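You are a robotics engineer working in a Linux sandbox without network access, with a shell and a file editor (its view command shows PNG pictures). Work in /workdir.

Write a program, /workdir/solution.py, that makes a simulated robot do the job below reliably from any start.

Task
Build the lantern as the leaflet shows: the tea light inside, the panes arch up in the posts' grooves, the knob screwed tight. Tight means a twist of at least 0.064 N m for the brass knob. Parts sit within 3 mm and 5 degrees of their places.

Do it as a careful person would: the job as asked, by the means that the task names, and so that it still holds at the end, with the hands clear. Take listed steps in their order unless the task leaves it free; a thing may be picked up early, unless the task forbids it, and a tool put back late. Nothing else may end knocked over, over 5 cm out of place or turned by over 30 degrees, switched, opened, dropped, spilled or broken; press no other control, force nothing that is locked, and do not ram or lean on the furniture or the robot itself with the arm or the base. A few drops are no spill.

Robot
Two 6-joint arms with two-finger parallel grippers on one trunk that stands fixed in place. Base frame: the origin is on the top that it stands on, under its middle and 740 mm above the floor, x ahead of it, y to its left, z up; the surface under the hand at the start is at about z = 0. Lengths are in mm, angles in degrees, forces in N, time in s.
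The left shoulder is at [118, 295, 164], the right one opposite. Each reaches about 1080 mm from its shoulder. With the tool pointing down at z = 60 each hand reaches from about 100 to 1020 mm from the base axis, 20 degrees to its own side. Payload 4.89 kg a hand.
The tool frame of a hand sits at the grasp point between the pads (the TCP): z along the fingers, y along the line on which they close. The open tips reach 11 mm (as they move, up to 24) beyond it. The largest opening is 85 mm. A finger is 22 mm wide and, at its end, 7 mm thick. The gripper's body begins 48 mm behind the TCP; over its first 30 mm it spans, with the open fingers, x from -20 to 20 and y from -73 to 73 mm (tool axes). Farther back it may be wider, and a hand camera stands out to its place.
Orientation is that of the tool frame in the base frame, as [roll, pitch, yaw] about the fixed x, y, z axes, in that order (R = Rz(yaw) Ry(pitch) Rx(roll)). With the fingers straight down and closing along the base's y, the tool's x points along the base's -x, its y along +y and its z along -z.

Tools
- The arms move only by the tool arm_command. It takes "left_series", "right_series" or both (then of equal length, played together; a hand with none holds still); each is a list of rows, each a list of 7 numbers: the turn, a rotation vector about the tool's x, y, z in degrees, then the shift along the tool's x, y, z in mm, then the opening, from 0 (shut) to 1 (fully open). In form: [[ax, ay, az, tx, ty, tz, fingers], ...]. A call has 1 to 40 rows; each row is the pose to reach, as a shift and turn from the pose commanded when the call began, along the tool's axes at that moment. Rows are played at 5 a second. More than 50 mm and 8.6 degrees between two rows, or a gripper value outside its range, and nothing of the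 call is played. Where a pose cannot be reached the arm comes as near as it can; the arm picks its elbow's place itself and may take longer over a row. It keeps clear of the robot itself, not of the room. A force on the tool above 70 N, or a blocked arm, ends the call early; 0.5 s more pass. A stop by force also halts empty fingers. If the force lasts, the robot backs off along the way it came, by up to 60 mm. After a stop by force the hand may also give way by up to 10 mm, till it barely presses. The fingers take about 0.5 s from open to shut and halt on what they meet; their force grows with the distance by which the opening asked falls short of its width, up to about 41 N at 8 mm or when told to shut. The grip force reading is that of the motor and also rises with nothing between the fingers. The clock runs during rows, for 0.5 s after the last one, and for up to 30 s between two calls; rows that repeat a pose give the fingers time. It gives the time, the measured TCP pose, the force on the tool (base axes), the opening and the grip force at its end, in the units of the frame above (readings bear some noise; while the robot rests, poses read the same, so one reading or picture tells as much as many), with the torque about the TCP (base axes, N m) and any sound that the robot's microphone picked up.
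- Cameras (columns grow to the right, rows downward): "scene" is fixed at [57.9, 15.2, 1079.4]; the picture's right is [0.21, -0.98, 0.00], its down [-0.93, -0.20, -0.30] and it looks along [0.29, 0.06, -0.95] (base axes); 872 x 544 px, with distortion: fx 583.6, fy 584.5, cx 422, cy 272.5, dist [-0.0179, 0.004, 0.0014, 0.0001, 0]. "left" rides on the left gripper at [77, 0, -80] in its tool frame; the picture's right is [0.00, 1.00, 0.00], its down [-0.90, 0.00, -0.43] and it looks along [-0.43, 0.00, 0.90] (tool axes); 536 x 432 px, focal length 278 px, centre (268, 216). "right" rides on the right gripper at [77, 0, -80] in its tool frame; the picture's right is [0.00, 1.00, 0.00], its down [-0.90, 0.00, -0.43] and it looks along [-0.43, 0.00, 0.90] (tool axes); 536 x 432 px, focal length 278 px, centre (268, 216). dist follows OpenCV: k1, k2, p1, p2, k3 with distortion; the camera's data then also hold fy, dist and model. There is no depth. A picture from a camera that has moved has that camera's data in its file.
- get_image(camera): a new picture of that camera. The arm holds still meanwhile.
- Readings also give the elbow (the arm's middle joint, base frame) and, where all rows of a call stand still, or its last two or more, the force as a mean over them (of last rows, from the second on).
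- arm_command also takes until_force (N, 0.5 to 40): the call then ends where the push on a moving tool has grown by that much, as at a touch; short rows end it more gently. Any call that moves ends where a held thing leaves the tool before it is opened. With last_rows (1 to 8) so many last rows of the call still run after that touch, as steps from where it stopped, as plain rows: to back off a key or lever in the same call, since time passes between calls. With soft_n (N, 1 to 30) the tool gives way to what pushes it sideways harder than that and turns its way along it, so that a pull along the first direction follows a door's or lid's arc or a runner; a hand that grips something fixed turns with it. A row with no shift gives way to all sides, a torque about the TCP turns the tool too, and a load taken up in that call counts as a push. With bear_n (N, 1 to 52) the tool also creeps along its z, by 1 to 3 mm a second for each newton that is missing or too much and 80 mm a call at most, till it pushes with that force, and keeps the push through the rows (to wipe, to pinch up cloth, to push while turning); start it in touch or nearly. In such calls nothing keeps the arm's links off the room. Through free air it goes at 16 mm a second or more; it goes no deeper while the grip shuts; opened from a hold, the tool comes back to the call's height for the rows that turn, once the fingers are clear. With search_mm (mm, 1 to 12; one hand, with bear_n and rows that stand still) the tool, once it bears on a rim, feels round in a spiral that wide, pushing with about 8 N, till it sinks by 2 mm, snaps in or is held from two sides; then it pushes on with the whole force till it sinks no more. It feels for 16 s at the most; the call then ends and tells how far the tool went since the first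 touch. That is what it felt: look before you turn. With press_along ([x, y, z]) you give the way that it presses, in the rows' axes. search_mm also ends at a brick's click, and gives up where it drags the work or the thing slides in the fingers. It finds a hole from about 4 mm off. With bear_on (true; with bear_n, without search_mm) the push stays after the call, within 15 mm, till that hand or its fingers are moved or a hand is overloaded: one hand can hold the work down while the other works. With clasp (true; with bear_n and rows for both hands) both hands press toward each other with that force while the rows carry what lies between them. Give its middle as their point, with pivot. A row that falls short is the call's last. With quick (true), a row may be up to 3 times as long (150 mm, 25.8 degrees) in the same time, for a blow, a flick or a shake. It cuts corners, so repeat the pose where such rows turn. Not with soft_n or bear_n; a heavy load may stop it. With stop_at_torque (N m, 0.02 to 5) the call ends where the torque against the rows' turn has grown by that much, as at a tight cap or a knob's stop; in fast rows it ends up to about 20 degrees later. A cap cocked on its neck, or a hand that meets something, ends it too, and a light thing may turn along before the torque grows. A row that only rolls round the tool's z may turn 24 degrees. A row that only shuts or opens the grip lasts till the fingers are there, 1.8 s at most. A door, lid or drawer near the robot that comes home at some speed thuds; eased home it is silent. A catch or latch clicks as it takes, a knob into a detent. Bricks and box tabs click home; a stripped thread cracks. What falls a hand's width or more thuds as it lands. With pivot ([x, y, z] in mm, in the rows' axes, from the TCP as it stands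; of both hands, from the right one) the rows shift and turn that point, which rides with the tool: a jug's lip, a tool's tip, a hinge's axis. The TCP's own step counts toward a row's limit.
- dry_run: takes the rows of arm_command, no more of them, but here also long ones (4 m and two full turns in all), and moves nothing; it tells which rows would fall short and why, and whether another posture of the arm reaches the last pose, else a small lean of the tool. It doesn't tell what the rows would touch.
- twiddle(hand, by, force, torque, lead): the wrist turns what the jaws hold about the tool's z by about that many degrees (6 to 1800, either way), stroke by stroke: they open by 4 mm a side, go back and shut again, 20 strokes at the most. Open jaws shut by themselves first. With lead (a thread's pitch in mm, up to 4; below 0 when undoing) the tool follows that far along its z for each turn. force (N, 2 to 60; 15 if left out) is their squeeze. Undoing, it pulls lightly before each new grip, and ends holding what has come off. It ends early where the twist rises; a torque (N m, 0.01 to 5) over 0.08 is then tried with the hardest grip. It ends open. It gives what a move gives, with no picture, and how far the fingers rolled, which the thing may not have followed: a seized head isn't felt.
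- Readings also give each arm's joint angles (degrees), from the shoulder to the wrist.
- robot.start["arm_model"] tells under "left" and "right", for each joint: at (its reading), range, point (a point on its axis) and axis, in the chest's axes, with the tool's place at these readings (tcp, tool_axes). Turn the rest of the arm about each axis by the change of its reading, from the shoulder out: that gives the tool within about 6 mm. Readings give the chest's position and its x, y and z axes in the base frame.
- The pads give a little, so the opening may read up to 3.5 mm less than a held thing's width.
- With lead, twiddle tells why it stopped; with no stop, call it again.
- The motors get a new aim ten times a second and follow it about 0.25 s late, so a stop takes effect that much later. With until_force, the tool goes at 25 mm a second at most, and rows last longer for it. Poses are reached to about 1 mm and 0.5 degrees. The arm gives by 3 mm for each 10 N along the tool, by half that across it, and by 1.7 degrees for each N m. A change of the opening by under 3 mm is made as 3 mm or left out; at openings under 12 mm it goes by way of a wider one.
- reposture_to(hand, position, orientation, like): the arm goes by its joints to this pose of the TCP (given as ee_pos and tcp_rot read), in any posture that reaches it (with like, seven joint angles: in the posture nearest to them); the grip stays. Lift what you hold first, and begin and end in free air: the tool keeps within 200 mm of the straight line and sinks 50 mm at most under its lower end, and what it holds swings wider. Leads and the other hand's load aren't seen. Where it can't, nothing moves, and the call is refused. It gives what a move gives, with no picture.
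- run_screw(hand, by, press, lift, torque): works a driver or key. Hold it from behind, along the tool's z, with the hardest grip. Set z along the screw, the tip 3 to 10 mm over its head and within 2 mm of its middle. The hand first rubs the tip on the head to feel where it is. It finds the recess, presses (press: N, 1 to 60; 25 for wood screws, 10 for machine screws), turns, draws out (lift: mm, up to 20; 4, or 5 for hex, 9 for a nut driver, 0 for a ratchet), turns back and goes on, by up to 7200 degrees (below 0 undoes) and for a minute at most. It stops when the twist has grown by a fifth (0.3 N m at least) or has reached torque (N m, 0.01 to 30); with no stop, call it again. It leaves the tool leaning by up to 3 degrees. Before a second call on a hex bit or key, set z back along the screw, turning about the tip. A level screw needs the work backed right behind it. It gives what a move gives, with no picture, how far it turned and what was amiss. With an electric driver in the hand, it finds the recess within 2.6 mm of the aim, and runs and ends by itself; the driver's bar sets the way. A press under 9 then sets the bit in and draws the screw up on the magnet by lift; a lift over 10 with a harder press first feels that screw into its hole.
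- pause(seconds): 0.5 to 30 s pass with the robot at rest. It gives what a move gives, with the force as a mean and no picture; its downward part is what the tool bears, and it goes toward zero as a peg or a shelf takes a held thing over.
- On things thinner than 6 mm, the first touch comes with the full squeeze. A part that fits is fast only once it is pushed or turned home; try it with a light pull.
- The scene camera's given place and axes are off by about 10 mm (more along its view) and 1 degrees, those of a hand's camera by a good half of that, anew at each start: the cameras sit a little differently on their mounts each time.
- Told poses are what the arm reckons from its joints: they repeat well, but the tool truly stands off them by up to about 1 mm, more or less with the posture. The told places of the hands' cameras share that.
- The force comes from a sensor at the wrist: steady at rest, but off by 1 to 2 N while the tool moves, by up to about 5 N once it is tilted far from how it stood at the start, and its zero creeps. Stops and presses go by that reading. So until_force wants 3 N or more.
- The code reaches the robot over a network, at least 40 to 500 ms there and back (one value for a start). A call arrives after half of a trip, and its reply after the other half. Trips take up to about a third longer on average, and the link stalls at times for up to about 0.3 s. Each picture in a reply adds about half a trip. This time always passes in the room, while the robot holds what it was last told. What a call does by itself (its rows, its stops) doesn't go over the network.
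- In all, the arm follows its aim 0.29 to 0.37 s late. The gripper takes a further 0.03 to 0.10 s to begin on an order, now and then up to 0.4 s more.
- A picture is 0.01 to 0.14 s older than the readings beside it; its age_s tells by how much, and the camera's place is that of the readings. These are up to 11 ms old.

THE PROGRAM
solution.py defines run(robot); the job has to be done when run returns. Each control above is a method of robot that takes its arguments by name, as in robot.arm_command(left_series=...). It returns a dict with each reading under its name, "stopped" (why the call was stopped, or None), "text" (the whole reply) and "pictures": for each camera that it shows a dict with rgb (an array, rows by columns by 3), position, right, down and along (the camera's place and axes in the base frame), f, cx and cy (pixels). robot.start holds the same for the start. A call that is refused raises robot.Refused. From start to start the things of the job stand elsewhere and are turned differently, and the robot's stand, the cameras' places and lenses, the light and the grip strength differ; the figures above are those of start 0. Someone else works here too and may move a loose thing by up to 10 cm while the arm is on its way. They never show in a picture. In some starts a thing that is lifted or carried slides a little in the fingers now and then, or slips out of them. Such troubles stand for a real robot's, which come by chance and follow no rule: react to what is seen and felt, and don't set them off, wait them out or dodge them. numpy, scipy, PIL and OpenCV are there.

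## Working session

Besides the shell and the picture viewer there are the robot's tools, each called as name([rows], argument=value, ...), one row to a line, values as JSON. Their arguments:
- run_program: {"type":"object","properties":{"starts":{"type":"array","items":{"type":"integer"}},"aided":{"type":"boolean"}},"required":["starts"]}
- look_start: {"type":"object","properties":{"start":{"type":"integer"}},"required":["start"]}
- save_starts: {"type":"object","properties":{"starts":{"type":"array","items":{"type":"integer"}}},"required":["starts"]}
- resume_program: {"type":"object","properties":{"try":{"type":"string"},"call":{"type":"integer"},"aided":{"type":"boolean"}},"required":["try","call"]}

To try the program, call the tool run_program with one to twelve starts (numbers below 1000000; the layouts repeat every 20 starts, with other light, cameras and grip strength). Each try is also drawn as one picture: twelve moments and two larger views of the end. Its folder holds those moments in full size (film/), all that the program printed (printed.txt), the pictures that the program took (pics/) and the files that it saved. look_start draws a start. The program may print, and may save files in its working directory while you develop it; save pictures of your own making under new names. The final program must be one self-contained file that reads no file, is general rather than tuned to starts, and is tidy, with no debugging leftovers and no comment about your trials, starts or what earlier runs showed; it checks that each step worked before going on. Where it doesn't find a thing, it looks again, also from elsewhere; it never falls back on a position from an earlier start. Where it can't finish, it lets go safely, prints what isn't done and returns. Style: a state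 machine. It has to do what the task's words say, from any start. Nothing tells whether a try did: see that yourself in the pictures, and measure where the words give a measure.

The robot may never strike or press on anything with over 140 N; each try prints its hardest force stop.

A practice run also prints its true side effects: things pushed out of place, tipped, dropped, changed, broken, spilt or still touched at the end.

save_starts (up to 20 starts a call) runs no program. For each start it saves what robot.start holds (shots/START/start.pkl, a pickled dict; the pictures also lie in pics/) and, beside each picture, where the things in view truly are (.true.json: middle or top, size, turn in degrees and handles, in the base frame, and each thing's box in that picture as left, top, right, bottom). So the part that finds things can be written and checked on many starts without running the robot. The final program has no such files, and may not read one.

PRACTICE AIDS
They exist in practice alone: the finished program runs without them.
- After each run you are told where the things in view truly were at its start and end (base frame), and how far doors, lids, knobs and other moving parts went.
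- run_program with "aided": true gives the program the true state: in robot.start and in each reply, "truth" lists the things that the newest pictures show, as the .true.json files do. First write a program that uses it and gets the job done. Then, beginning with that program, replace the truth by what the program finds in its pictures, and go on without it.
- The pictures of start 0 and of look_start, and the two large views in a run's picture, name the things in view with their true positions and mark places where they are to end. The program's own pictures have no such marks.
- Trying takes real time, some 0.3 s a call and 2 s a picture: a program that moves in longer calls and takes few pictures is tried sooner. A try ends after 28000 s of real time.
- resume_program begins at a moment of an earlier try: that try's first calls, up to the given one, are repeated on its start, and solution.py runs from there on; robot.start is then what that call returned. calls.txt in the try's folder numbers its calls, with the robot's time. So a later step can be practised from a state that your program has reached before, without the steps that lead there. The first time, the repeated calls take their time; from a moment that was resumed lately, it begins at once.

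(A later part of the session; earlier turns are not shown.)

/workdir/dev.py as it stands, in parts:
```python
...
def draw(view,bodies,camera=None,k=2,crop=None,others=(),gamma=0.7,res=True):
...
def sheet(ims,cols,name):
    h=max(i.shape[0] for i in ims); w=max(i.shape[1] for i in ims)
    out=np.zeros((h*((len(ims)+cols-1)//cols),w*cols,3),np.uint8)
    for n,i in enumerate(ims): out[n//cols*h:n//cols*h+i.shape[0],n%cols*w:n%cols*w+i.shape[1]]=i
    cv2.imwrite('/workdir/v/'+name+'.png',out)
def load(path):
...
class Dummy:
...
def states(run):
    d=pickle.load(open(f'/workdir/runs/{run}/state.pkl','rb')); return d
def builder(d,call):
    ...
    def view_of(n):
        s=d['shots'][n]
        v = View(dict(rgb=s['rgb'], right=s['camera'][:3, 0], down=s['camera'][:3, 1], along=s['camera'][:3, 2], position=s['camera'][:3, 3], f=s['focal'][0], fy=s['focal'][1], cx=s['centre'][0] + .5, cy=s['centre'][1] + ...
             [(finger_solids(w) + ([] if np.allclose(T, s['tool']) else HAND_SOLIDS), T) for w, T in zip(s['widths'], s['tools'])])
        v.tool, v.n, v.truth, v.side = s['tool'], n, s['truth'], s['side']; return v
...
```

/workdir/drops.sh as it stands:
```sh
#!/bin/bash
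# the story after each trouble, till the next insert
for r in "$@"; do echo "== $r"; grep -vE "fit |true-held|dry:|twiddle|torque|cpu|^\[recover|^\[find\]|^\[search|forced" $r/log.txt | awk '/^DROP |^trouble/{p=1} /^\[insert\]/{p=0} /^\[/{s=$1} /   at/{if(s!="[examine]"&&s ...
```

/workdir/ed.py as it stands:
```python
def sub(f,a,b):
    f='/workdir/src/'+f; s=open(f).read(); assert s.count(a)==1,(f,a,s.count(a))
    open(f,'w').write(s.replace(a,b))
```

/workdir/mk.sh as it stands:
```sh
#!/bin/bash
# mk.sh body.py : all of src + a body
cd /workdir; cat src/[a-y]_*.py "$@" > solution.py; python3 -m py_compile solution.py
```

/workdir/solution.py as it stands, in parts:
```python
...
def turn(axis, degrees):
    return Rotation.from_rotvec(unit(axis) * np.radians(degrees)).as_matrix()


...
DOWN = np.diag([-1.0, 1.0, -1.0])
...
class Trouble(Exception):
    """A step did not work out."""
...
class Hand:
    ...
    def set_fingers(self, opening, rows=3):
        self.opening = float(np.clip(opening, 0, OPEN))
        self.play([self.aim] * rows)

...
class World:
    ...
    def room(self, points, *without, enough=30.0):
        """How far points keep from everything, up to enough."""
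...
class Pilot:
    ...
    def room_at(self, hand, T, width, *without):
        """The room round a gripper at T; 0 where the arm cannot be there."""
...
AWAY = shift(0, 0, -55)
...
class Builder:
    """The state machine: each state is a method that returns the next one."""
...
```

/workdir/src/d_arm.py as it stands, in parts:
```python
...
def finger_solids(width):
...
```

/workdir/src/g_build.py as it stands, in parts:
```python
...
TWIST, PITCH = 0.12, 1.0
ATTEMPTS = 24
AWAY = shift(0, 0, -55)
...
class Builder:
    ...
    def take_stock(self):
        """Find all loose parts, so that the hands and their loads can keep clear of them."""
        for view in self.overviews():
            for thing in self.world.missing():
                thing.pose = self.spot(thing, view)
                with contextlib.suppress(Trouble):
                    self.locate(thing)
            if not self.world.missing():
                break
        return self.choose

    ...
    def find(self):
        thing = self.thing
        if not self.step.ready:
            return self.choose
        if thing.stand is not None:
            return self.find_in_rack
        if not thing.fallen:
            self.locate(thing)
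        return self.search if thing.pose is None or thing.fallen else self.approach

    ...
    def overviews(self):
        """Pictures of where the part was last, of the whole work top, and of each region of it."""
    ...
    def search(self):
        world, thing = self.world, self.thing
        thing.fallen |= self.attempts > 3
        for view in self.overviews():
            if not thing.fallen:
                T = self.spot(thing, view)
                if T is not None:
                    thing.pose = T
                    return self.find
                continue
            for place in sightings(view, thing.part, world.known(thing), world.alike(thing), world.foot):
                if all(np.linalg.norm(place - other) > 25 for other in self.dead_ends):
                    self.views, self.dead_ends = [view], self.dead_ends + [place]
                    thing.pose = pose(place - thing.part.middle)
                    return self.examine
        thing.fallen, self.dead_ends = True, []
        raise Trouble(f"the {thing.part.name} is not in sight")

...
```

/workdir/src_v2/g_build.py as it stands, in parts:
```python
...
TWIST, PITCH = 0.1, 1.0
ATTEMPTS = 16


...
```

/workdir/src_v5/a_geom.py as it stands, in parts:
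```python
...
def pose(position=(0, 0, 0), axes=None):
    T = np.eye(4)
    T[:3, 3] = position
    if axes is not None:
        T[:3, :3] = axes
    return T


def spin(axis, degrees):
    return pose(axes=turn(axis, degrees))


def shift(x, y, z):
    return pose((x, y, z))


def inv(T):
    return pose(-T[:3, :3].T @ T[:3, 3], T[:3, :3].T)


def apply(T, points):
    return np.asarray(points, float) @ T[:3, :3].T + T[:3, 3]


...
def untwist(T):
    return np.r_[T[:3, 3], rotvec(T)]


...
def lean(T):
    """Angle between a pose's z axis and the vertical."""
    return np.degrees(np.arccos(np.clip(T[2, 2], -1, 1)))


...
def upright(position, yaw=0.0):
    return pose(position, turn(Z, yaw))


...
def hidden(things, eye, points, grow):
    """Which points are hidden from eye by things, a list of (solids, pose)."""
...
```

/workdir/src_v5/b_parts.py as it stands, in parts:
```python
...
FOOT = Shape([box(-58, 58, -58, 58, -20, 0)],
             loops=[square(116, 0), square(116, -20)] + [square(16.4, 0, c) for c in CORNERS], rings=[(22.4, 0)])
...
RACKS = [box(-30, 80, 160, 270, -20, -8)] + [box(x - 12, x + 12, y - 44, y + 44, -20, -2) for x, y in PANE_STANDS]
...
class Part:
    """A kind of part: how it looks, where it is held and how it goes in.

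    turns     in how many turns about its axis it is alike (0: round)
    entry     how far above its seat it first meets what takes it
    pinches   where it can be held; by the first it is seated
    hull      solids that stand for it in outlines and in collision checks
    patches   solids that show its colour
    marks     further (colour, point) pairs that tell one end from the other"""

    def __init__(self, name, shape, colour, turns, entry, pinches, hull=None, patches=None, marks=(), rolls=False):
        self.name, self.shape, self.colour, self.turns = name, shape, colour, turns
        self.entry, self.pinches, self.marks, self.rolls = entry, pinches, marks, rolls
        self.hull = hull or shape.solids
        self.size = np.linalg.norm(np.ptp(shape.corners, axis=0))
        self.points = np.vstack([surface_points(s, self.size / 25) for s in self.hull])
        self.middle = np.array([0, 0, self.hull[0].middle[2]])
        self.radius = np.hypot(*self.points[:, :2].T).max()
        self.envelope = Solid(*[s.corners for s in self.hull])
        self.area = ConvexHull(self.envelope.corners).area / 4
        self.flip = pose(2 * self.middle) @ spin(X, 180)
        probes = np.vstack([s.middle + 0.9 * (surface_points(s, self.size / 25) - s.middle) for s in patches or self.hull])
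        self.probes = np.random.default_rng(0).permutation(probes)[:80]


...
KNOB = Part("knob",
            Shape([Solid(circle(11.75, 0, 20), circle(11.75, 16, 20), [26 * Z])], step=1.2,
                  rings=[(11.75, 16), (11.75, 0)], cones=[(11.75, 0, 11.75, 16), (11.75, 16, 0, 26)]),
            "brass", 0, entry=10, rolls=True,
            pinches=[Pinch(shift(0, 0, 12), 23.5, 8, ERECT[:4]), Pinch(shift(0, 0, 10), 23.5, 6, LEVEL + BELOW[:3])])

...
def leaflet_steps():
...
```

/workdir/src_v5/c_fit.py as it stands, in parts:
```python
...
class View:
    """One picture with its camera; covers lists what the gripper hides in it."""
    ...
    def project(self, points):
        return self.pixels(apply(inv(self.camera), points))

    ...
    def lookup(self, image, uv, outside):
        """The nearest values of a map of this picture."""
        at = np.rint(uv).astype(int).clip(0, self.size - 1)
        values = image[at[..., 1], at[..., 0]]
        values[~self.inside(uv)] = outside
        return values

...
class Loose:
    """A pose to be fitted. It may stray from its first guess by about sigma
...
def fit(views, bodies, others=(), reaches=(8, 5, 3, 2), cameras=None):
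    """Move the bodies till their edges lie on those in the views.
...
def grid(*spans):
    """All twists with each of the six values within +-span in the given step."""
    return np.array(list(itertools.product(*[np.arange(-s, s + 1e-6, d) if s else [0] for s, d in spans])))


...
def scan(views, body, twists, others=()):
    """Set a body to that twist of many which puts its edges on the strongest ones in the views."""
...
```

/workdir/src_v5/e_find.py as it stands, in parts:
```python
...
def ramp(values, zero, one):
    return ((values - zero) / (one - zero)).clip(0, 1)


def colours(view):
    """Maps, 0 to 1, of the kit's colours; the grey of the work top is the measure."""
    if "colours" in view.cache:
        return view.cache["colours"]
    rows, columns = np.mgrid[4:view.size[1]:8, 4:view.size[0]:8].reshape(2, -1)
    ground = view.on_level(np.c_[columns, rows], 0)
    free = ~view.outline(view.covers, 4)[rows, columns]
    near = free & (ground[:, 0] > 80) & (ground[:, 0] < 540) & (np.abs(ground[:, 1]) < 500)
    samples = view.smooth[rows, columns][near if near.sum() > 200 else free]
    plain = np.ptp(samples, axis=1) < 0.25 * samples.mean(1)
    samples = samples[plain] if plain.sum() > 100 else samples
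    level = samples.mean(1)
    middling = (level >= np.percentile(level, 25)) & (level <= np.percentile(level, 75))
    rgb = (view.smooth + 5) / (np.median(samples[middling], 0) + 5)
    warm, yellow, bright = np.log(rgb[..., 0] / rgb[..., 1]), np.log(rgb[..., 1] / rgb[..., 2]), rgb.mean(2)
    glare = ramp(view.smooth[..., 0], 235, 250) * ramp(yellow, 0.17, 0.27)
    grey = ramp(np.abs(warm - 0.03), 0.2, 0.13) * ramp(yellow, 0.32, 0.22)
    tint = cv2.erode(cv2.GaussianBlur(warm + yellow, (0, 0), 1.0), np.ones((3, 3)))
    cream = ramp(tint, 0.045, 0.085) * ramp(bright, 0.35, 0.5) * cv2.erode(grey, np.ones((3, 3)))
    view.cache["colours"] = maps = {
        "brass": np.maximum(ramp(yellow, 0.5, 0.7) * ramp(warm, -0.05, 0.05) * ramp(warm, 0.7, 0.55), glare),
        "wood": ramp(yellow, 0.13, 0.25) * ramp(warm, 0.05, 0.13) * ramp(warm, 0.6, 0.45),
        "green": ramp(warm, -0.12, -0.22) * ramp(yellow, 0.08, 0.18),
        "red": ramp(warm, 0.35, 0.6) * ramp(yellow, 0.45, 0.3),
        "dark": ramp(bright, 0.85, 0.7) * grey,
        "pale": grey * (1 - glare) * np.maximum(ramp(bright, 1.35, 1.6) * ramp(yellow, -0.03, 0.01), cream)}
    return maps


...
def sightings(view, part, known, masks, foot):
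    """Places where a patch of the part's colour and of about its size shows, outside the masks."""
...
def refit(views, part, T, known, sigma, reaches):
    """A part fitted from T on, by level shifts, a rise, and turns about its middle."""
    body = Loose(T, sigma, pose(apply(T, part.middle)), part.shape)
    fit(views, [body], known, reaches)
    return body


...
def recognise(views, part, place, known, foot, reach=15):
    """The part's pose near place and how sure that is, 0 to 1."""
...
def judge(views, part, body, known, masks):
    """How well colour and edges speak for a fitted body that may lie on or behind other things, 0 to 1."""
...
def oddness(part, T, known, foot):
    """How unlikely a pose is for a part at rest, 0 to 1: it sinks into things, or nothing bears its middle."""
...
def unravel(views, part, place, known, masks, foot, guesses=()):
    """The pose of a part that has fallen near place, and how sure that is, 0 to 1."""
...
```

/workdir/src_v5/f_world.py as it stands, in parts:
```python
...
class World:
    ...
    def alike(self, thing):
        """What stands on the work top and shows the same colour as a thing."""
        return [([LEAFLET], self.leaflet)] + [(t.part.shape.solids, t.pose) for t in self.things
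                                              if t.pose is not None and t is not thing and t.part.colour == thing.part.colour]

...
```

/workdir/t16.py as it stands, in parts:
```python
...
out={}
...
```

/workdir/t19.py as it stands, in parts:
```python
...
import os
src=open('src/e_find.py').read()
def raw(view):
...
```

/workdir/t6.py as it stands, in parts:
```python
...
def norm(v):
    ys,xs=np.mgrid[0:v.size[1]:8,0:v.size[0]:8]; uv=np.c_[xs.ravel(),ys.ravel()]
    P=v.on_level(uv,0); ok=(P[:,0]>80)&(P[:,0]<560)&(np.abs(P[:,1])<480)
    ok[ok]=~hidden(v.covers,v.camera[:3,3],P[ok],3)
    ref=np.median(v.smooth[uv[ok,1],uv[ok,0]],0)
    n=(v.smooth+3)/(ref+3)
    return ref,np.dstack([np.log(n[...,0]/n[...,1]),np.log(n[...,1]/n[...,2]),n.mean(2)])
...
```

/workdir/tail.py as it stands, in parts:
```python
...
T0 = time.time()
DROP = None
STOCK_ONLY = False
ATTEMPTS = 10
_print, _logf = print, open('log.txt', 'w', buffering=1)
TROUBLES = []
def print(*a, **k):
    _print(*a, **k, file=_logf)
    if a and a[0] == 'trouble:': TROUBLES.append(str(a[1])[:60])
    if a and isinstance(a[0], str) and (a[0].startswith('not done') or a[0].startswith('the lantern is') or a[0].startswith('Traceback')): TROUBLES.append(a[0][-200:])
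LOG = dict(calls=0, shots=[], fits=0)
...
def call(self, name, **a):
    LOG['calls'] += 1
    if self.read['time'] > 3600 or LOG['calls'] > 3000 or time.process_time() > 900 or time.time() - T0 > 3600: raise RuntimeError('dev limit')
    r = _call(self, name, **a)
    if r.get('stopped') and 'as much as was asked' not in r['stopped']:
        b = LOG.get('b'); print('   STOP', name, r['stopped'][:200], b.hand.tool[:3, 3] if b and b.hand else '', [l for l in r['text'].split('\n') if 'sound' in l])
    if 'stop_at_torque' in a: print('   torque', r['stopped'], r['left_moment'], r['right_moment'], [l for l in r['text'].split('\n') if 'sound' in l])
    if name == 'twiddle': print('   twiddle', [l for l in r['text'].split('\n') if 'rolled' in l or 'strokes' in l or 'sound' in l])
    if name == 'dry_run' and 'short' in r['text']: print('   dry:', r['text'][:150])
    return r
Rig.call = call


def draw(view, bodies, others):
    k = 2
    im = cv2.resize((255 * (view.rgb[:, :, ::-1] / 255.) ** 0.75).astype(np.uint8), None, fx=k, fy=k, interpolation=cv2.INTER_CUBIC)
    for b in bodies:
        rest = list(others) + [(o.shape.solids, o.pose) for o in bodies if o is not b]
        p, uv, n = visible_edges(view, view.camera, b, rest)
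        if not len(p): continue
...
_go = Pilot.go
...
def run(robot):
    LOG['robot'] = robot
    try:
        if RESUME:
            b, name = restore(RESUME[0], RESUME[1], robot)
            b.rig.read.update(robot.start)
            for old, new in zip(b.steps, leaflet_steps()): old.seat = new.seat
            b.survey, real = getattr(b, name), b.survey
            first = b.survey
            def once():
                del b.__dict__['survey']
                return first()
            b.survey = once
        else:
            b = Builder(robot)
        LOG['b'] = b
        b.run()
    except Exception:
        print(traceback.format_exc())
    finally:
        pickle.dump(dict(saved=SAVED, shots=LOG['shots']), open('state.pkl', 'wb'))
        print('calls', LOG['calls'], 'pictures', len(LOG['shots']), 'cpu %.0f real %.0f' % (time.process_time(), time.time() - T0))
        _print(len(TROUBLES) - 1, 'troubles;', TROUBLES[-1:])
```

```bash
cd /workdir; cat > kn.py <<'E'
# views of clean runs, calibrated offline
from dev import *
import os
_j = json.load(open('/workdir/start0/pics/000_left.json'))
MOUNT = pose((77, 0, -80), np.c_[(0, 1, 0), (-np.cos(np.radians(25.3)), 0, -np.sin(np.radians(25.3))), (-np.sin(np.radians(25.3)), 0, np.cos(np.radians(25.3)))])
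_T = pose((542.3, 495.1, 283.6), Rotation.from_euler('xyz', (-179.9, -0.1, 180), degrees=True).as_matrix())
MOUNT = inv(_T) @ View(dict(_j, rgb=np.zeros((4, 4, 3), np.uint8))).camera
def clean(run, foot_xy, numbers, width=85):
    d = f'/workdir/runs/{run}/pics/'; foot = upright((*foot_xy, 29))
    def get(n):
        p = glob.glob(d + '%03d_[lr]*.json' % n)[0]; j = json.load(open(p)); j['rgb'] = cv2.imread(p[:-4] + 'png')[:, :, ::-1]
        v = View(j); v.tool = v.camera @ inv(MOUNT); v.side = 'left' if 'left' in p else 'right'; v.n = n; v.covers = [(finger_solids(85), v.tool)]; v.truth = None
        return v
    cache = f'/tmp/cal_{run}.pkl'
    if not os.path.exists(cache):
        names = sorted((int(os.path.basename(p).split('_')[0]), p) for p in glob.glob(d + '*_[lr]*.json')); cal = {}
        for side in ('left', 'right'):
            ns = [n for n, p in names if side in p and 6 < n]
            views, wobbles = [], []
            for v in map(get, ns[:7]):
                if np.linalg.norm((v.tool - foot)[:2, 3]) > 190: continue
                seen = Loose(foot, (4, 4, 4, 0.5, 0.5, 1), shape=FOOT)
                scan([v], seen, grid((26, 2), (26, 2), (20, 4), (0, 0), (0, 0), (2, 2)))
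                wobbles.append(Loose(np.eye(4), (0.3, 0.3, 0.3, 0.05, 0.05, 0.05)))
                wobbles[-1].x = untwist(inv(v.camera) @ foot @ inv(seen.pose) @ v.camera); views.append(v)
            F = Loose(foot, (8, 8, 1, 0, 0, 2), shape=FOOT); mount = Loose(np.eye(4), (6, 6, 9, 0.6, 0.6, 0.5))
            fit(views, [F], reaches=(5, 8, 5, 3, 2, 2), cameras=[[mount, w] for w in wobbles])
            print(run, side, len(views), F.x, round(F.support, 2), mount.x)
            cal[side] = (foot @ inv(F.pose), mount.pose)
        pickle.dump(cal, open(cache, 'wb'))
    cal = pickle.load(open(cache, 'rb')); out = []
    for n in numbers:
        v = get(n); bias, m = cal[v.side]; v.tool = bias @ v.tool; v.camera = v.tool @ MOUNT @ m
        v.covers = [(finger_solids(width), v.tool)]; out.append(v)
    return out, foot
def lantern(foot):
    return [(FOOT.solids + RACKS, foot)] + [(s.part.shape.solids, foot @ s.seat) for s in leaflet_steps()[:-1]]
def crop(view, T, part=KNOB, size=130, known=()):
    return draw(view, [Loose(T, np.ones(6), shape=part.shape)], k=4, crop=size, others=known)
E
cat > t42.py <<'E'
from kn import *
cases = [('026_start44', (385, -145), [548, 551, 556, 559]), ('026_start44', (385, -145), [577, 580]), ('026_start44', (385, -145), [819, 822]), ('026_start44', (385, -145), [831, 834]),
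         ('026_start44', (385, -145), [880, 883]), ('026_start44', (385, -145), [899, 902]), ('026_start46', (286, -95), [605, 608]), ('026_start46', (286, -95), [617, 620]), ('026_start46', (286, -95), [715, 719, 723])]
ims = []
for run, xy, ns in cases:
    views, foot = clean(run, xy, ns); known = lantern(foot)
    place = sightings(views[0], KNOB, known, [], foot)[0]
    T1, s1 = recognise(views[:1], KNOB, place, known, foot)
    T2, s2 = recognise(views, KNOB, apply(T1, KNOB.middle), known, foot, 6)
    T3, s3 = unravel(views, KNOB, place, known, [], foot)
    print(run, ns, *['| %s lean %.0f sure %.2f' % (apply(T, KNOB.middle).round(), lean(T), s) for T, s in ((T1, s1), (T2, s2), (T3, s3))])
    ims += [crop(v, T, known=known) for T in (T2, T3) for v in views[-2:]]
sheet(ims, 12, 'a')
E
python3 t42.py
```

```text
026_start44 left 7 [ 0.96 -0.43  0.18  0.   -0.    0.1 ] 0.97 [-0.41 -6.78 -0.79  0.1  -0.17  0.16]
026_start44 right 7 [-0.19  0.57  0.71  0.   -0.    0.  ] 0.97 [ 1.01 -2.47 -9.53 -0.14 -0.06  0.28]
026_start44 [548, 551, 556, 559] | [333.  75.  25.] lean 43 sure 0.85 | [332.  75.  27.] lean 43 sure 0.73 | [332.  75.  27.] lean 43 sure 0.95
026_start44 [577, 580] | [298.  -7.  22.] lean 0 sure 0.87 | [295.  -5.  32.] lean 1 sure 0.83 | [295.  -5.  32.] lean 1 sure 0.76
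026_start44 [819, 822] | [ 314. -273.   22.] lean 0 sure 0.87 | [ 311. -277.   19.] lean 139 sure 0.74 | [ 308. -277.   21.] lean 91 sure 0.95
026_start44 [831, 834] | [ 313. -272.   19.] lean 135 sure 0.77 | [ 309. -278.   19.] lean 140 sure 0.77 | [ 308. -277.   21.] lean 91 sure 0.94
026_start44 [880, 883] | [ 309. -271.   22.] lean 0 sure 0.83 | [ 306. -274.   22.] lean 0 sure 0.72 | [ 304. -275.   21.] lean 91 sure 0.96
026_start44 [899, 902] | [ 306. -274.   22.] lean 0 sure 0.75 | [ 306. -274.   22.] lean 0 sure 0.71 | [ 304. -275.   21.] lean 90 sure 0.97
026_start46 left 7 [-0.99 -0.31 -0.12 -0.   -0.    0.25] 0.95 [  0.84   1.58 -14.33   0.06   0.39  -0.34]
026_start46 right 7 [-0.12 -0.79  0.65 -0.   -0.    0.15] 0.97 [-1.67  2.15 -3.28  0.26 -0.06  0.37]
026_start46 [605, 608] | [ 166. -151.   22.] lean 0 sure 0.91 | [ 166. -151.   22.] lean 0 sure 0.88 | [ 165. -151.   22.] lean 1 sure 0.91
026_start46 [617, 620] | [ 204. -210.   22.] lean 0 sure 0.91 | [ 204. -210.   23.] lean 0 sure 0.87 | [ 203. -210.   23.] lean 1 sure 0.93
026_start46 [715, 719, 723] | [210.   8.  22.] lean 0 sure 0.87 | [211.   9.  22.] lean 0 sure 0.86 | [211.   9.  22.] lean 1 sure 0.93
```

View /workdir/v/a.png

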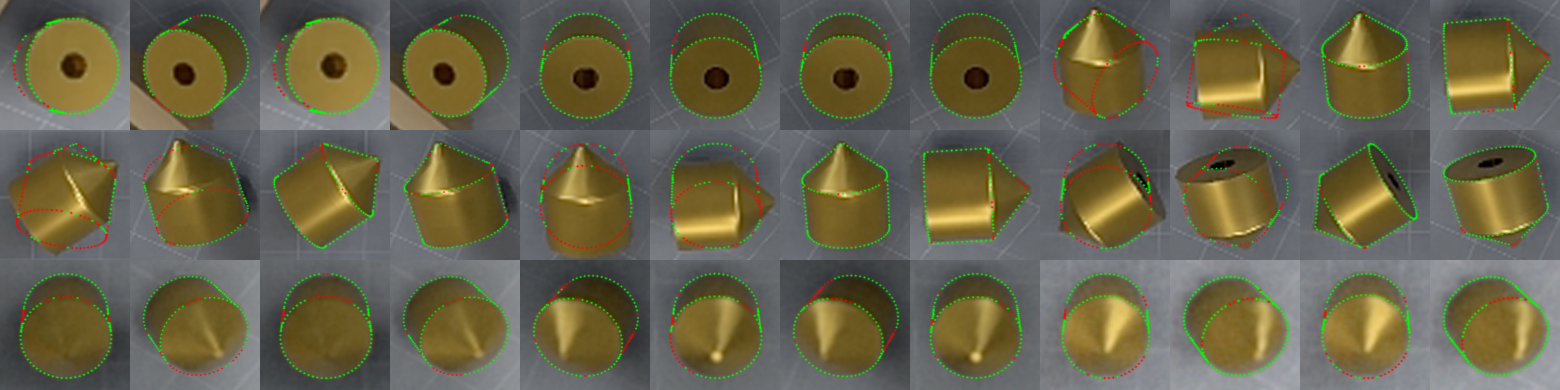

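```bash
cd /workdir; python3 - <<'E'
from ed import sub
sub('b_parts.py','''    marks     further (colour, point) pairs that tell one end from the other"""

    def __init__(self, name, shape, colour, turns, entry, pinches, hull=None, patches=None, marks=(), rolls=False):
''','''    marks     further (colour, point) pairs that tell one end from the other
    waist     the height about which it looks much the same when turned over, if not its middle"""

    def __init__(self, name, shape, colour, turns, entry, pinches, hull=None, patches=None, marks=(), waist=None, rolls=False):
''')
sub('b_parts.py','''        self.flip = pose(2 * self.middle) @ spin(X, 180)
''','''        self.flip = shift(0, 0, 2 * (waist or self.middle[2])) @ spin(X, 180)
''')
sub('b_parts.py','''                  rings=[(11.75, 16), (11.75, 0)], cones=[(11.75, 0, 11.75, 16), (11.75, 16, 0, 26)]),
            "brass", 0, entry=10, rolls=True,
''','''                  rings=[(11.75, 16), (11.75, 0), (3.2, 0)], cones=[(11.75, 0, 11.75, 16), (11.75, 16, 0, 26)]),
            "brass", 0, entry=10, rolls=True, marks=[("hole", (0, 0, -0.1))], waist=8,
''')
sub('e_find.py','''        "dark": ramp(bright, 0.85, 0.7) * grey,
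''','''        "dark": ramp(bright, 0.85, 0.7) * grey,
        "hole": ramp(bright / cv2.morphologyEx(bright, cv2.MORPH_CLOSE, np.ones((19, 19))), 0.65, 0.45),
''')
sub('g_build.py','''        thing.fallen |= self.attempts > 3
        for view in self.overviews():
''','''        for view in self.overviews():
''')
sub('g_build.py','''            return self.find_in_rack
        if not thing.fallen:
''','''            return self.find_in_rack
        thing.fallen |= self.attempts > 3
        if not thing.fallen:
''')
E
cat > t43.py <<'E'
from kn import *
for run, xy, ns in [('026_start44', (385, -145), [548, 551, 556, 559]), ('026_start44', (385, -145), [577, 580, 583]), ('026_start44', (385, -145), [899, 902, 905]), ('026_start46', (286, -95), [605, 608]), ('026_start46', (286, -95), [617, 620]), ('026_start46', (286, -95), [715, 719, 723])]:
    views, foot = clean(run, xy, ns); known = lantern(foot)
    place = sightings(views[0], KNOB, known, [], foot)[0]
    T, s = unravel(views, KNOB, place, known, [], foot)
    print(run, ns, apply(T, KNOB.middle).round(), 'lean %.0f sure %.2f' % (lean(T), s))
    for S in (T, T @ KNOB.flip):
        b = refit(views, KNOB, S, known, (4, 4, 4, 8, 8, 8), (3, 2)); o = []
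        for v in views:
            g = v.smooth.mean(2) + 5; r = g / cv2.morphologyEx(g, cv2.MORPH_CLOSE, np.ones((19, 19))); p = apply(b.pose, [(0, 0, -0.1)])
            if not hidden([(KNOB.hull, b.pose)], v.camera[:3, 3], p, -1.5)[0]: o.append(round(float(v.lookup(r, v.project(p), 1)[0]), 2))
        print('    lean %.0f judge %.2f odd %.2f sup %.2f/%d' % (lean(b.pose), judge(views, KNOB, b, known, []), oddness(KNOB, b.pose, known, foot), b.support, b.seen), o)
E
python3 t43.py
```

```text
026_start44 [548, 551, 556, 559] [331.  82.  19.] lean 137 sure 0.98
    lean 137 judge 0.98 odd 0.00 sup 0.96/551 [0.19, 0.22, 0.26, 0.23]
    lean 43 judge 0.89 odd 0.00 sup 0.90/487 []
026_start44 [577, 580, 583] [295.  -5.  22.] lean 179 sure 0.98
    lean 179 judge 0.98 odd 0.00 sup 0.96/403 [0.24, 0.36, 0.17]
    lean 1 judge 0.91 odd 1.00 sup 0.94/355 []
026_start44 [899, 902, 905] [ 304. -275.   21.] lean 91 sure 0.98
    lean 91 judge 0.98 odd 0.00 sup 0.96/477 [0.19, 0.13, 0.13]
    lean 89 judge 0.84 odd 0.00 sup 0.84/374 []
026_start46 [605, 608] [ 165. -151.   22.] lean 1 sure 0.85
    lean 0 judge 0.84 odd 0.00 sup 0.86/237 []
    lean 179 judge 0.68 odd 0.26 sup 0.79/269 [0.86, 0.86]
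026_start46 [617, 620] [ 203. -210.   23.] lean 1 sure 0.88
    lean 1 judge 0.88 odd 0.00 sup 0.88/238 []
    lean 179 judge 0.66 odd 0.29 sup 0.80/270 [0.77, 0.81]
026_start46 [715, 719, 723] [211.   9.  22.] lean 1 sure 0.87
    lean 1 judge 0.86 odd 0.00 sup 0.90/368 []
    lean 179 judge 0.62 odd 0.30 sup 0.82/401 [0.9, 1.0, 0.84]
```

```bash
cd /workdir; python3 - <<'E'
from ed import sub
sub('b_parts.py','("hole", (0, 0, -0.1))','("hole", (0, 0, 0.5))')
sub('g_build.py','ATTEMPTS = 24','ATTEMPTS = 30')
E
cat > t44.py <<'E'
# replay every examine of the knob offline
from dev import *
for run in sys.argv[1:]:
  d=states(run); calls=sorted(d['saved'])
  for call,nxt in zip(calls,calls[1:]):
    if d['saved'][call][0]!='examine': continue
    b=builder(d,call); n0,n1=d['saved'][call][2],d['saved'][nxt][2]
    if n1-n0<3 or b.thing.part is not KNOB: continue
    views=b.views+[b.view_of(n) for n in range(n0,n0+3)]; th=b.thing; part=th.part; w=b.world
    known,masks,seat=w.known(th),w.alike(th),w.foot@b.step.seat
    place=apply(th.pose,part.middle)
    t=time.time(); g=[seat]; o=[]
    for k in (2,3,4):
        T,sure=unravel(views[:k],part,place,known,masks,w.foot,g); place=apply(T,part.middle); g=[T]
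        c=apply(T,part.shape.corners[:,2].max()/2*Z)
        tr_=min([t for v in views for t in v.truth or [] if part.name in t['name']] or [dict(centre=c,tilt=-1)],key=lambda t:np.linalg.norm(t['centre']-c))
        o.append('sure %.2f odd %.1f err %.1f lean %.0f/%d'%(sure,oddness(part,T,known,w.foot),np.linalg.norm(tr_['centre']-c),lean(T),tr_['tilt']))
    print(run,call,c.round(),' | '.join(o),'t %.0f'%(time.time()-t),flush=True)
E
(python3 t44.py 019_start10 019_start12 019_start9 2>&1 | tail -8 > /tmp/o1 &  python3 t44.py 023_start0 023_start1 023_start16 023_start4 023_start6 2>&1 | tail -12; wait; cat /tmp/o1)
for r in 023_start0 023_start1 023_start16 023_start4; do grep -A400 "DROP knob" runs/$r/log.txt | grep "^\[\|^trouble" | awk '{printf "%s ", ($1=="trouble:"? $0 : $1)}'; echo; done
```

```text
023_start0 571 [324. 217.  22.] sure 0.84 odd 0.0 err 1.1 lean 1/0 | sure 0.89 odd 0.0 err 1.0 lean 1/0 | sure 0.88 odd 0.0 err 0.9 lean 2/0 t 30
023_start1 585 [298. 194.  22.] sure 0.79 odd 0.0 err 0.6 lean 1/0 | sure 0.84 odd 0.0 err 0.6 lean 1/0 | sure 0.85 odd 0.0 err 0.6 lean 1/0 t 25
023_start1 610 [296. 194.  22.] sure 0.80 odd 0.0 err 0.4 lean 1/0 | sure 0.83 odd 0.0 err 0.4 lean 1/0 | sure 0.83 odd 0.0 err 0.4 lean 1/0 t 25
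023_start16 599 [407.  53.  22.] sure 0.87 odd 0.0 err 0.8 lean 2/0 | sure 0.87 odd 0.0 err 0.8 lean 2/0 | sure 0.88 odd 0.0 err 0.8 lean 1/0 t 27
023_start16 625 [293.  78.  22.] sure 0.88 odd 0.0 err 0.4 lean 2/0 | sure 0.86 odd 0.0 err 0.5 lean 1/0 | sure 0.88 odd 0.0 err 0.3 lean 2/0 t 24
023_start16 648 [291.  73.  22.] sure 0.88 odd 0.0 err 0.6 lean 1/0 | sure 0.89 odd 0.0 err 0.6 lean 0/0 | sure 0.89 odd 0.0 err 0.7 lean 1/0 t 26
023_start4 516 [360. -73.  22.] sure 0.89 odd 0.0 err 0.9 lean 1/0 | sure 0.88 odd 0.0 err 0.7 lean 2/0 | sure 0.89 odd 0.0 err 0.6 lean 1/0 t 23
023_start6 676 [ 165. -152.   22.] sure 0.92 odd 0.0 err 1.1 lean 0/0 | sure 0.90 odd 0.0 err 0.7 lean 1/0 | sure 0.89 odd 0.0 err 0.8 lean 0/0 t 28
019_start10 569 [452. 239.  21.] sure 0.90 odd 0.0 err 0.9 lean 1/0 | sure 0.90 odd 0.0 err 0.9 lean 0/0 | sure 0.89 odd 0.0 err 0.9 lean 1/0 t 28
019_start12 535 [333. 165.  19.] sure 0.97 odd 0.0 err 0.5 lean 138/138 | sure 0.96 odd 0.0 err 0.2 lean 138/138 | sure 0.87 odd 0.0 err 0.5 lean 137/138 t 26
019_start9 534 [211. 153.  23.] sure 0.87 odd 0.0 err 1.6 lean 1/0 | sure 0.86 odd 0.0 err 1.5 lean 1/0 | sure 0.85 odd 0.0 err 1.6 lean 0/0 t 25
trouble: forced drop [recover] [find] [search] [examine] [approach] [grasp] [carry] [insert] [screw] [verify] [choose] 
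trouble: forced drop [recover] [find] [search] [examine] [approach] [grasp] [carry] [insert] [screw] [verify] [choose] 
trouble: forced drop [recover] [find] [search] [examine] [approach] [grasp] [carry] [put_down] [find] [search] [examine] [approach] [grasp] [carry] trouble: stopped in row 7 (left hand): the held thing left the tool; the commanded pose is now the measured one [recover] [find] [search] [examine] [approach] [grasp] [carry] [insert] [screw] [verify] [choose] 
trouble: forced drop [recover] [find] [search] [examine] [approach] [grasp] [carry] [put_down] [find] [approach] [grasp] [carry] [insert] [screw] [verify] [choose] 
```

```bash
cd /workdir; python3 - <<'E'
s=open('tail.py').read()
s=s.replace("DROP = None\n","DROP = None\nTOSS = None\n")
s=s.replace('''    b = LOG.get('b')
    if DROP and len(load)''','''    b = LOG.get('b')
    if TOSS and len(load) and sys._getframe(1).f_code.co_name == 'carry' and LOG.setdefault('toss', dict(TOSS[0])).get(b.thing.part.name, 0) > 0:
        rng = LOG.setdefault('trng', np.random.default_rng(abs(int(b.rig.hands[0].mount[0, 3] * 1e4)) + TOSS[1]))
        for _ in range(300):
            axes = turn(turn(Z, rng.uniform(0, 360)) @ X, rng.uniform(25, 80)) @ turn(Z, rng.uniform(0, 360)) @ DOWN
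            place = apply(self.world.foot, (rng.uniform(-140, 60), hand.outward * rng.uniform(-40, 290), rng.uniform(15, 70)))
            T = pose(place - axes @ apply(b.hold, b.thing.part.middle), axes)
            if self.room_at(hand, T, b.grip.pinch.opening) > 10 and self.world.room(apply(T, load)) > 8 and _go(self, hand, T, [T @ AWAY], load):
                LOG['toss'][b.thing.part.name] -= 1
                print('DROP', b.thing.part.name, 'at', place, 'after', b.attempts, 'attempts')
                hand.set_fingers(b.grip.pinch.width + 12)
                b.attempts, b.missed, b.dead_ends = 1, [], []
                raise Trouble('forced drop')
    if DROP and len(load)''')
s=s.replace('''            b = Builder(robot)
''','''            b = Builder(robot)
            if TOSS: b.steps = [b.steps[k] for k in TOSS[2]]
''')
s=s.replace("ATTEMPTS = 10\n","ATTEMPTS = 16\n")
open('tail.py','w').write(s)
open('toss.sh','w').write('''#!/bin/bash
cd /workdir; sed "s#^TOSS = None#TOSS = $1#" tail.py > /tmp/tail_d.py; ./mk.sh /tmp/tail_d.py
''')
E
chmod +x toss.sh; ./toss.sh "({'knob': 5}, 1, [2,3,4,5,10,11,12])"; grep -n "^TOSS" solution.py; cat drops.sh
```

```text
2159:TOSS = ({'knob': 5}, 1, [2,3,4,5,10,11,12])
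#!/bin/bash
# the story after each trouble, till the next insert
for r in "$@"; do echo "== $r"; grep -vE "fit |true-held|dry:|twiddle|torque|cpu|^\[recover|^\[find\]|^\[search|forced" $r/log.txt | awk '/^DROP |^trouble/{p=1} /^\[insert\]/{p=0} /^\[/{s=$1} /   at/{if(s!="[examine]"&&s!="[put_down]")next; s=""} p' | sed -E 's/call ([0-9]+) t=[0-9]+ [a-z ]* (left|right)/\1 \2/; s/ +/ /g' | cut -c1-140 | awk '/^\[/{printf "%s ",$0; next}{print}' | head -${N:-30}; echo; done
```

run_program(starts=[4,8,6,17], aided=true)

```text
start 4: the program ran to its end; ended at 1476 s after 672 calls; force stops 0; side effects: none; picture: runs/027_start4/film.png
truly, at the start (base frame, mm): brass candle holder middle [205.0, 3.0, 10.0], turned 115.0 degrees; battery tea light middle [242.0, -88.0, 36.0], turned -134.0 degrees; grooved post middle [375.0, 105.0, 69.0], turned -90.0 degrees; grooved post middle [445.0, 105.0, 69.0], turned 0.0 degrees; grooved post middle [375.0, 35.0, 69.0], turned 0.0 degrees; grooved post middle [445.0, 35.0, 69.0], turned 180.0 degrees; stamped acetate pane middle [448.0, -310.0, 61.0], turned -90.0 degrees; stamped acetate pane middle [378.0, -310.0, 61.0], turned -90.0 degrees; stamped acetate pane middle [448.0, -420.0, 61.0], turned -90.0 degrees; stamped acetate pane middle [378.0, -420.0, 61.0], turned -90.0 degrees; square lantern frame middle [243.0, -208.0, 16.0], turned -165.0 degrees; lantern roof middle [305.0, -372.0, 38.0], turned -23.0 degrees; brass knob middle [271.0, 141.0, 22.0], turned -15.0 degrees; lantern leaflet middle [644.0, -248.0, 133.0], turned -90.0 degrees; lantern foot middle [385.0, -145.0, 19.0], turned -90.0 degrees; lantern board middle [375.0, -145.0, 14.0], turned -90.0 degrees
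truly, at the end (base frame, mm): brass candle holder middle [205.0, 3.0, 10.0], turned 115.0 degrees; battery tea light middle [242.0, -88.0, 36.0], turned -134.0 degrees; grooved post middle [425.0, -185.0, 74.0], turned -90.0 degrees; grooved post middle [345.0, -105.0, 74.0], turned 90.0 degrees; grooved post middle [345.0, -185.0, 74.0], turned -179.0 degrees; grooved post middle [425.0, -105.0, 74.0], turned 0.0 degrees; stamped acetate pane middle [448.0, -310.0, 61.0], turned -90.0 degrees; stamped acetate pane middle [378.0, -310.0, 61.0], turned -90.0 degrees; stamped acetate pane middle [448.0, -420.0, 61.0], turned -90.0 degrees; stamped acetate pane middle [378.0, -420.0, 61.0], turned -90.0 degrees; square lantern frame middle [385.0, -145.0, 132.0], turned 180.0 degrees; lantern roof middle [386.0, -145.0, 161.0], turned 0.0 degrees; brass knob middle [295.0, -286.0, 21.0], turned 135.0 degrees
4 troubles; ['not done: knob']

start 8: the program ran to its end; ended at 1402 s after 540 calls; force stops 0; side effects: none; picture: runs/027_start8/film.png
truly, at the start (base frame, mm): brass candle holder middle [206.0, 310.0, 10.0], turned -157.0 degrees; battery tea light middle [259.0, 227.0, 36.0], turned -159.0 degrees; grooved post middle [375.0, 305.0, 69.0], turned -90.0 degrees; grooved post middle [445.0, 305.0, 69.0], turned 0.0 degrees; grooved post middle [375.0, 235.0, 69.0], turned 0.0 degrees; grooved post middle [445.0, 235.0, 69.0], turned 180.0 degrees; stamped acetate pane middle [448.0, -110.0, 61.0], turned -90.0 degrees; stamped acetate pane middle [378.0, -110.0, 61.0], turned -90.0 degrees; stamped acetate pane middle [448.0, -220.0, 61.0], turned -90.0 degrees; stamped acetate pane middle [378.0, -220.0, 61.0], turned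 -90.0 degrees; square lantern frame middle [237.0, -87.0, 16.0], turned 126.0 degrees; lantern roof middle [528.0, -222.0, 36.0], turned -2.0 degrees; brass knob middle [286.0, 94.0, 22.0], turned 33.0 degrees; lantern leaflet middle [641.0, 134.0, 133.0], turned -92.0 degrees; lantern foot middle [385.0, 55.0, 19.0], turned -90.0 degrees; lantern board middle [375.0, 55.0, 14.0], turned -90.0 degrees
truly, at the end (base frame, mm): brass candle holder middle [206.0, 310.0, 10.0], turned -157.0 degrees; battery tea light middle [258.0, 234.0, 36.0], turned -155.0 degrees; grooved post middle [425.0, 15.0, 74.0], turned -90.0 degrees; grooved post middle [345.0, 95.0, 74.0], turned 90.0 degrees; grooved post middle [346.0, 15.0, 74.0], turned -180.0 degrees; grooved post middle [425.0, 94.0, 74.0], turned 0.0 degrees; stamped acetate pane middle [448.0, -110.0, 61.0], turned -90.0 degrees; stamped acetate pane middle [378.0, -110.0, 61.0], turned -90.0 degrees; stamped acetate pane middle [448.0, -220.0, 61.0], turned -90.0 degrees; stamped acetate pane middle [378.0, -220.0, 61.0], turned -90.0 degrees; square lantern frame middle [385.0, 54.0, 132.0], turned 179.0 degrees; lantern roof middle [385.0, 54.0, 161.0], turned -2.0 degrees; brass knob middle [385.0, 54.0, 193.0], turned -80.0 degrees
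7 troubles; ['the lantern is built']

start 6: the program ran to its end; ended at 1482 s after 573 calls; force stops 0; side effects: none; picture: runs/027_start6/film.png
truly, at the start (base frame, mm): brass candle holder middle [151.0, 187.0, 19.0], turned -69.0 degrees; battery tea light middle [185.0, -4.0, 36.0], turned -66.0 degrees; grooved post middle [275.0, 155.0, 69.0], turned -90.0 degrees; grooved post middle [345.0, 155.0, 69.0], turned 0.0 degrees; grooved post middle [275.0, 85.0, 69.0], turned 0.0 degrees; grooved post middle [345.0, 85.0, 69.0], turned -180.0 degrees; stamped acetate pane middle [349.0, -260.0, 61.0], turned -90.0 degrees; stamped acetate pane middle [279.0, -260.0, 61.0], turned -90.0 degrees; stamped acetate pane middle [351.0, -370.0, 61.0], turned -90.0 degrees; stamped acetate pane middle [281.0, -370.0, 61.0], turned -90.0 degrees; square lantern frame middle [196.0, -240.0, 16.0], turned -90.0 degrees; lantern roof middle [193.0, -372.0, 38.0], turned -90.0 degrees; brass knob middle [165.0, -151.0, 22.0], turned -45.0 degrees; lantern leaflet middle [532.0, -82.0, 133.0], turned -90.0 degrees; lantern foot middle [286.0, -95.0, 19.0], turned -90.0 degrees; lantern board middle [276.0, -95.0, 14.0], turned -90.0 degrees
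truly, at the end (base frame, mm): brass candle holder middle [151.0, 187.0, 19.0], turned -69.0 degrees; battery tea light middle [184.0, -4.0, 36.0], turned -65.0 degrees; grooved post middle [326.0, -135.0, 74.0], turned -90.0 degrees; grooved post middle [246.0, -55.0, 74.0], turned 90.0 degrees; grooved post middle [246.0, -135.0, 74.0], turned -180.0 degrees; grooved post middle [325.0, -55.0, 74.0], turned 0.0 degrees; stamped acetate pane middle [348.0, -260.0, 61.0], turned -90.0 degrees; stamped acetate pane middle [279.0, -260.0, 61.0], turned -90.0 degrees; stamped acetate pane middle [351.0, -370.0, 61.0], turned -90.0 degrees; stamped acetate pane middle [281.0, -370.0, 61.0], turned -90.0 degrees; square lantern frame middle [286.0, -94.0, 132.0], turned -90.0 degrees; lantern roof middle [286.0, -94.0, 161.0], turned -180.0 degrees; brass knob middle [198.0, -65.0, 22.0], turned -52.0 degrees
5 troubles; ['not done: knob']

start 17: the program ran to its end; ended at 1092 s after 451 calls; force stops 0; side effects: none; picture: runs/027_start17/film.png
truly, at the start (base frame, mm): brass candle holder middle [247.0, 315.0, 19.0], turned -36.0 degrees; battery tea light middle [499.0, 285.0, 36.0], turned 89.0 degrees; grooved post middle [375.0, 305.0, 69.0], turned -90.0 degrees; grooved post middle [445.0, 305.0, 69.0], turned 0.0 degrees; grooved post middle [375.0, 235.0, 69.0], turned 0.0 degrees; grooved post middle [445.0, 235.0, 69.0], turned -180.0 degrees; stamped acetate pane middle [448.0, -110.0, 61.0], turned -90.0 degrees; stamped acetate pane middle [378.0, -110.0, 61.0], turned -90.0 degrees; stamped acetate pane middle [448.0, -220.0, 61.0], turned -90.0 degrees; stamped acetate pane middle [378.0, -220.0, 61.0], turned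 -90.0 degrees; square lantern frame middle [207.0, -33.0, 13.0], turned 10.0 degrees; lantern roof middle [292.0, -222.0, 38.0], turned -90.0 degrees; brass knob middle [262.0, 60.0, 22.0], turned -152.0 degrees; lantern leaflet middle [639.0, 64.0, 133.0], turned -88.0 degrees; lantern foot middle [385.0, 55.0, 19.0], turned -90.0 degrees; lantern board middle [375.0, 55.0, 14.0], turned -90.0 degrees
truly, at the end (base frame, mm): brass candle holder middle [247.0, 315.0, 19.0], turned -36.0 degrees; battery tea light middle [499.0, 285.0, 36.0], turned 89.0 degrees; grooved post middle [425.0, 15.0, 74.0], turned -91.0 degrees; grooved post middle [345.0, 95.0, 74.0], turned 91.0 degrees; grooved post middle [345.0, 15.0, 74.0], turned 180.0 degrees; grooved post middle [425.0, 95.0, 74.0], turned 0.0 degrees; stamped acetate pane middle [448.0, -110.0, 61.0], turned -90.0 degrees; stamped acetate pane middle [378.0, -110.0, 61.0], turned -90.0 degrees; stamped acetate pane middle [448.0, -220.0, 61.0], turned -90.0 degrees; stamped acetate pane middle [378.0, -220.0, 61.0], turned -90.0 degrees; square lantern frame middle [386.0, 55.0, 132.0], turned 180.0 degrees; lantern roof middle [386.0, 55.0, 161.0], turned 0.0 degrees; brass knob middle [289.0, 59.0, 21.0], turned -30.0 degrees
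2 troubles; ['not done: knob']
```

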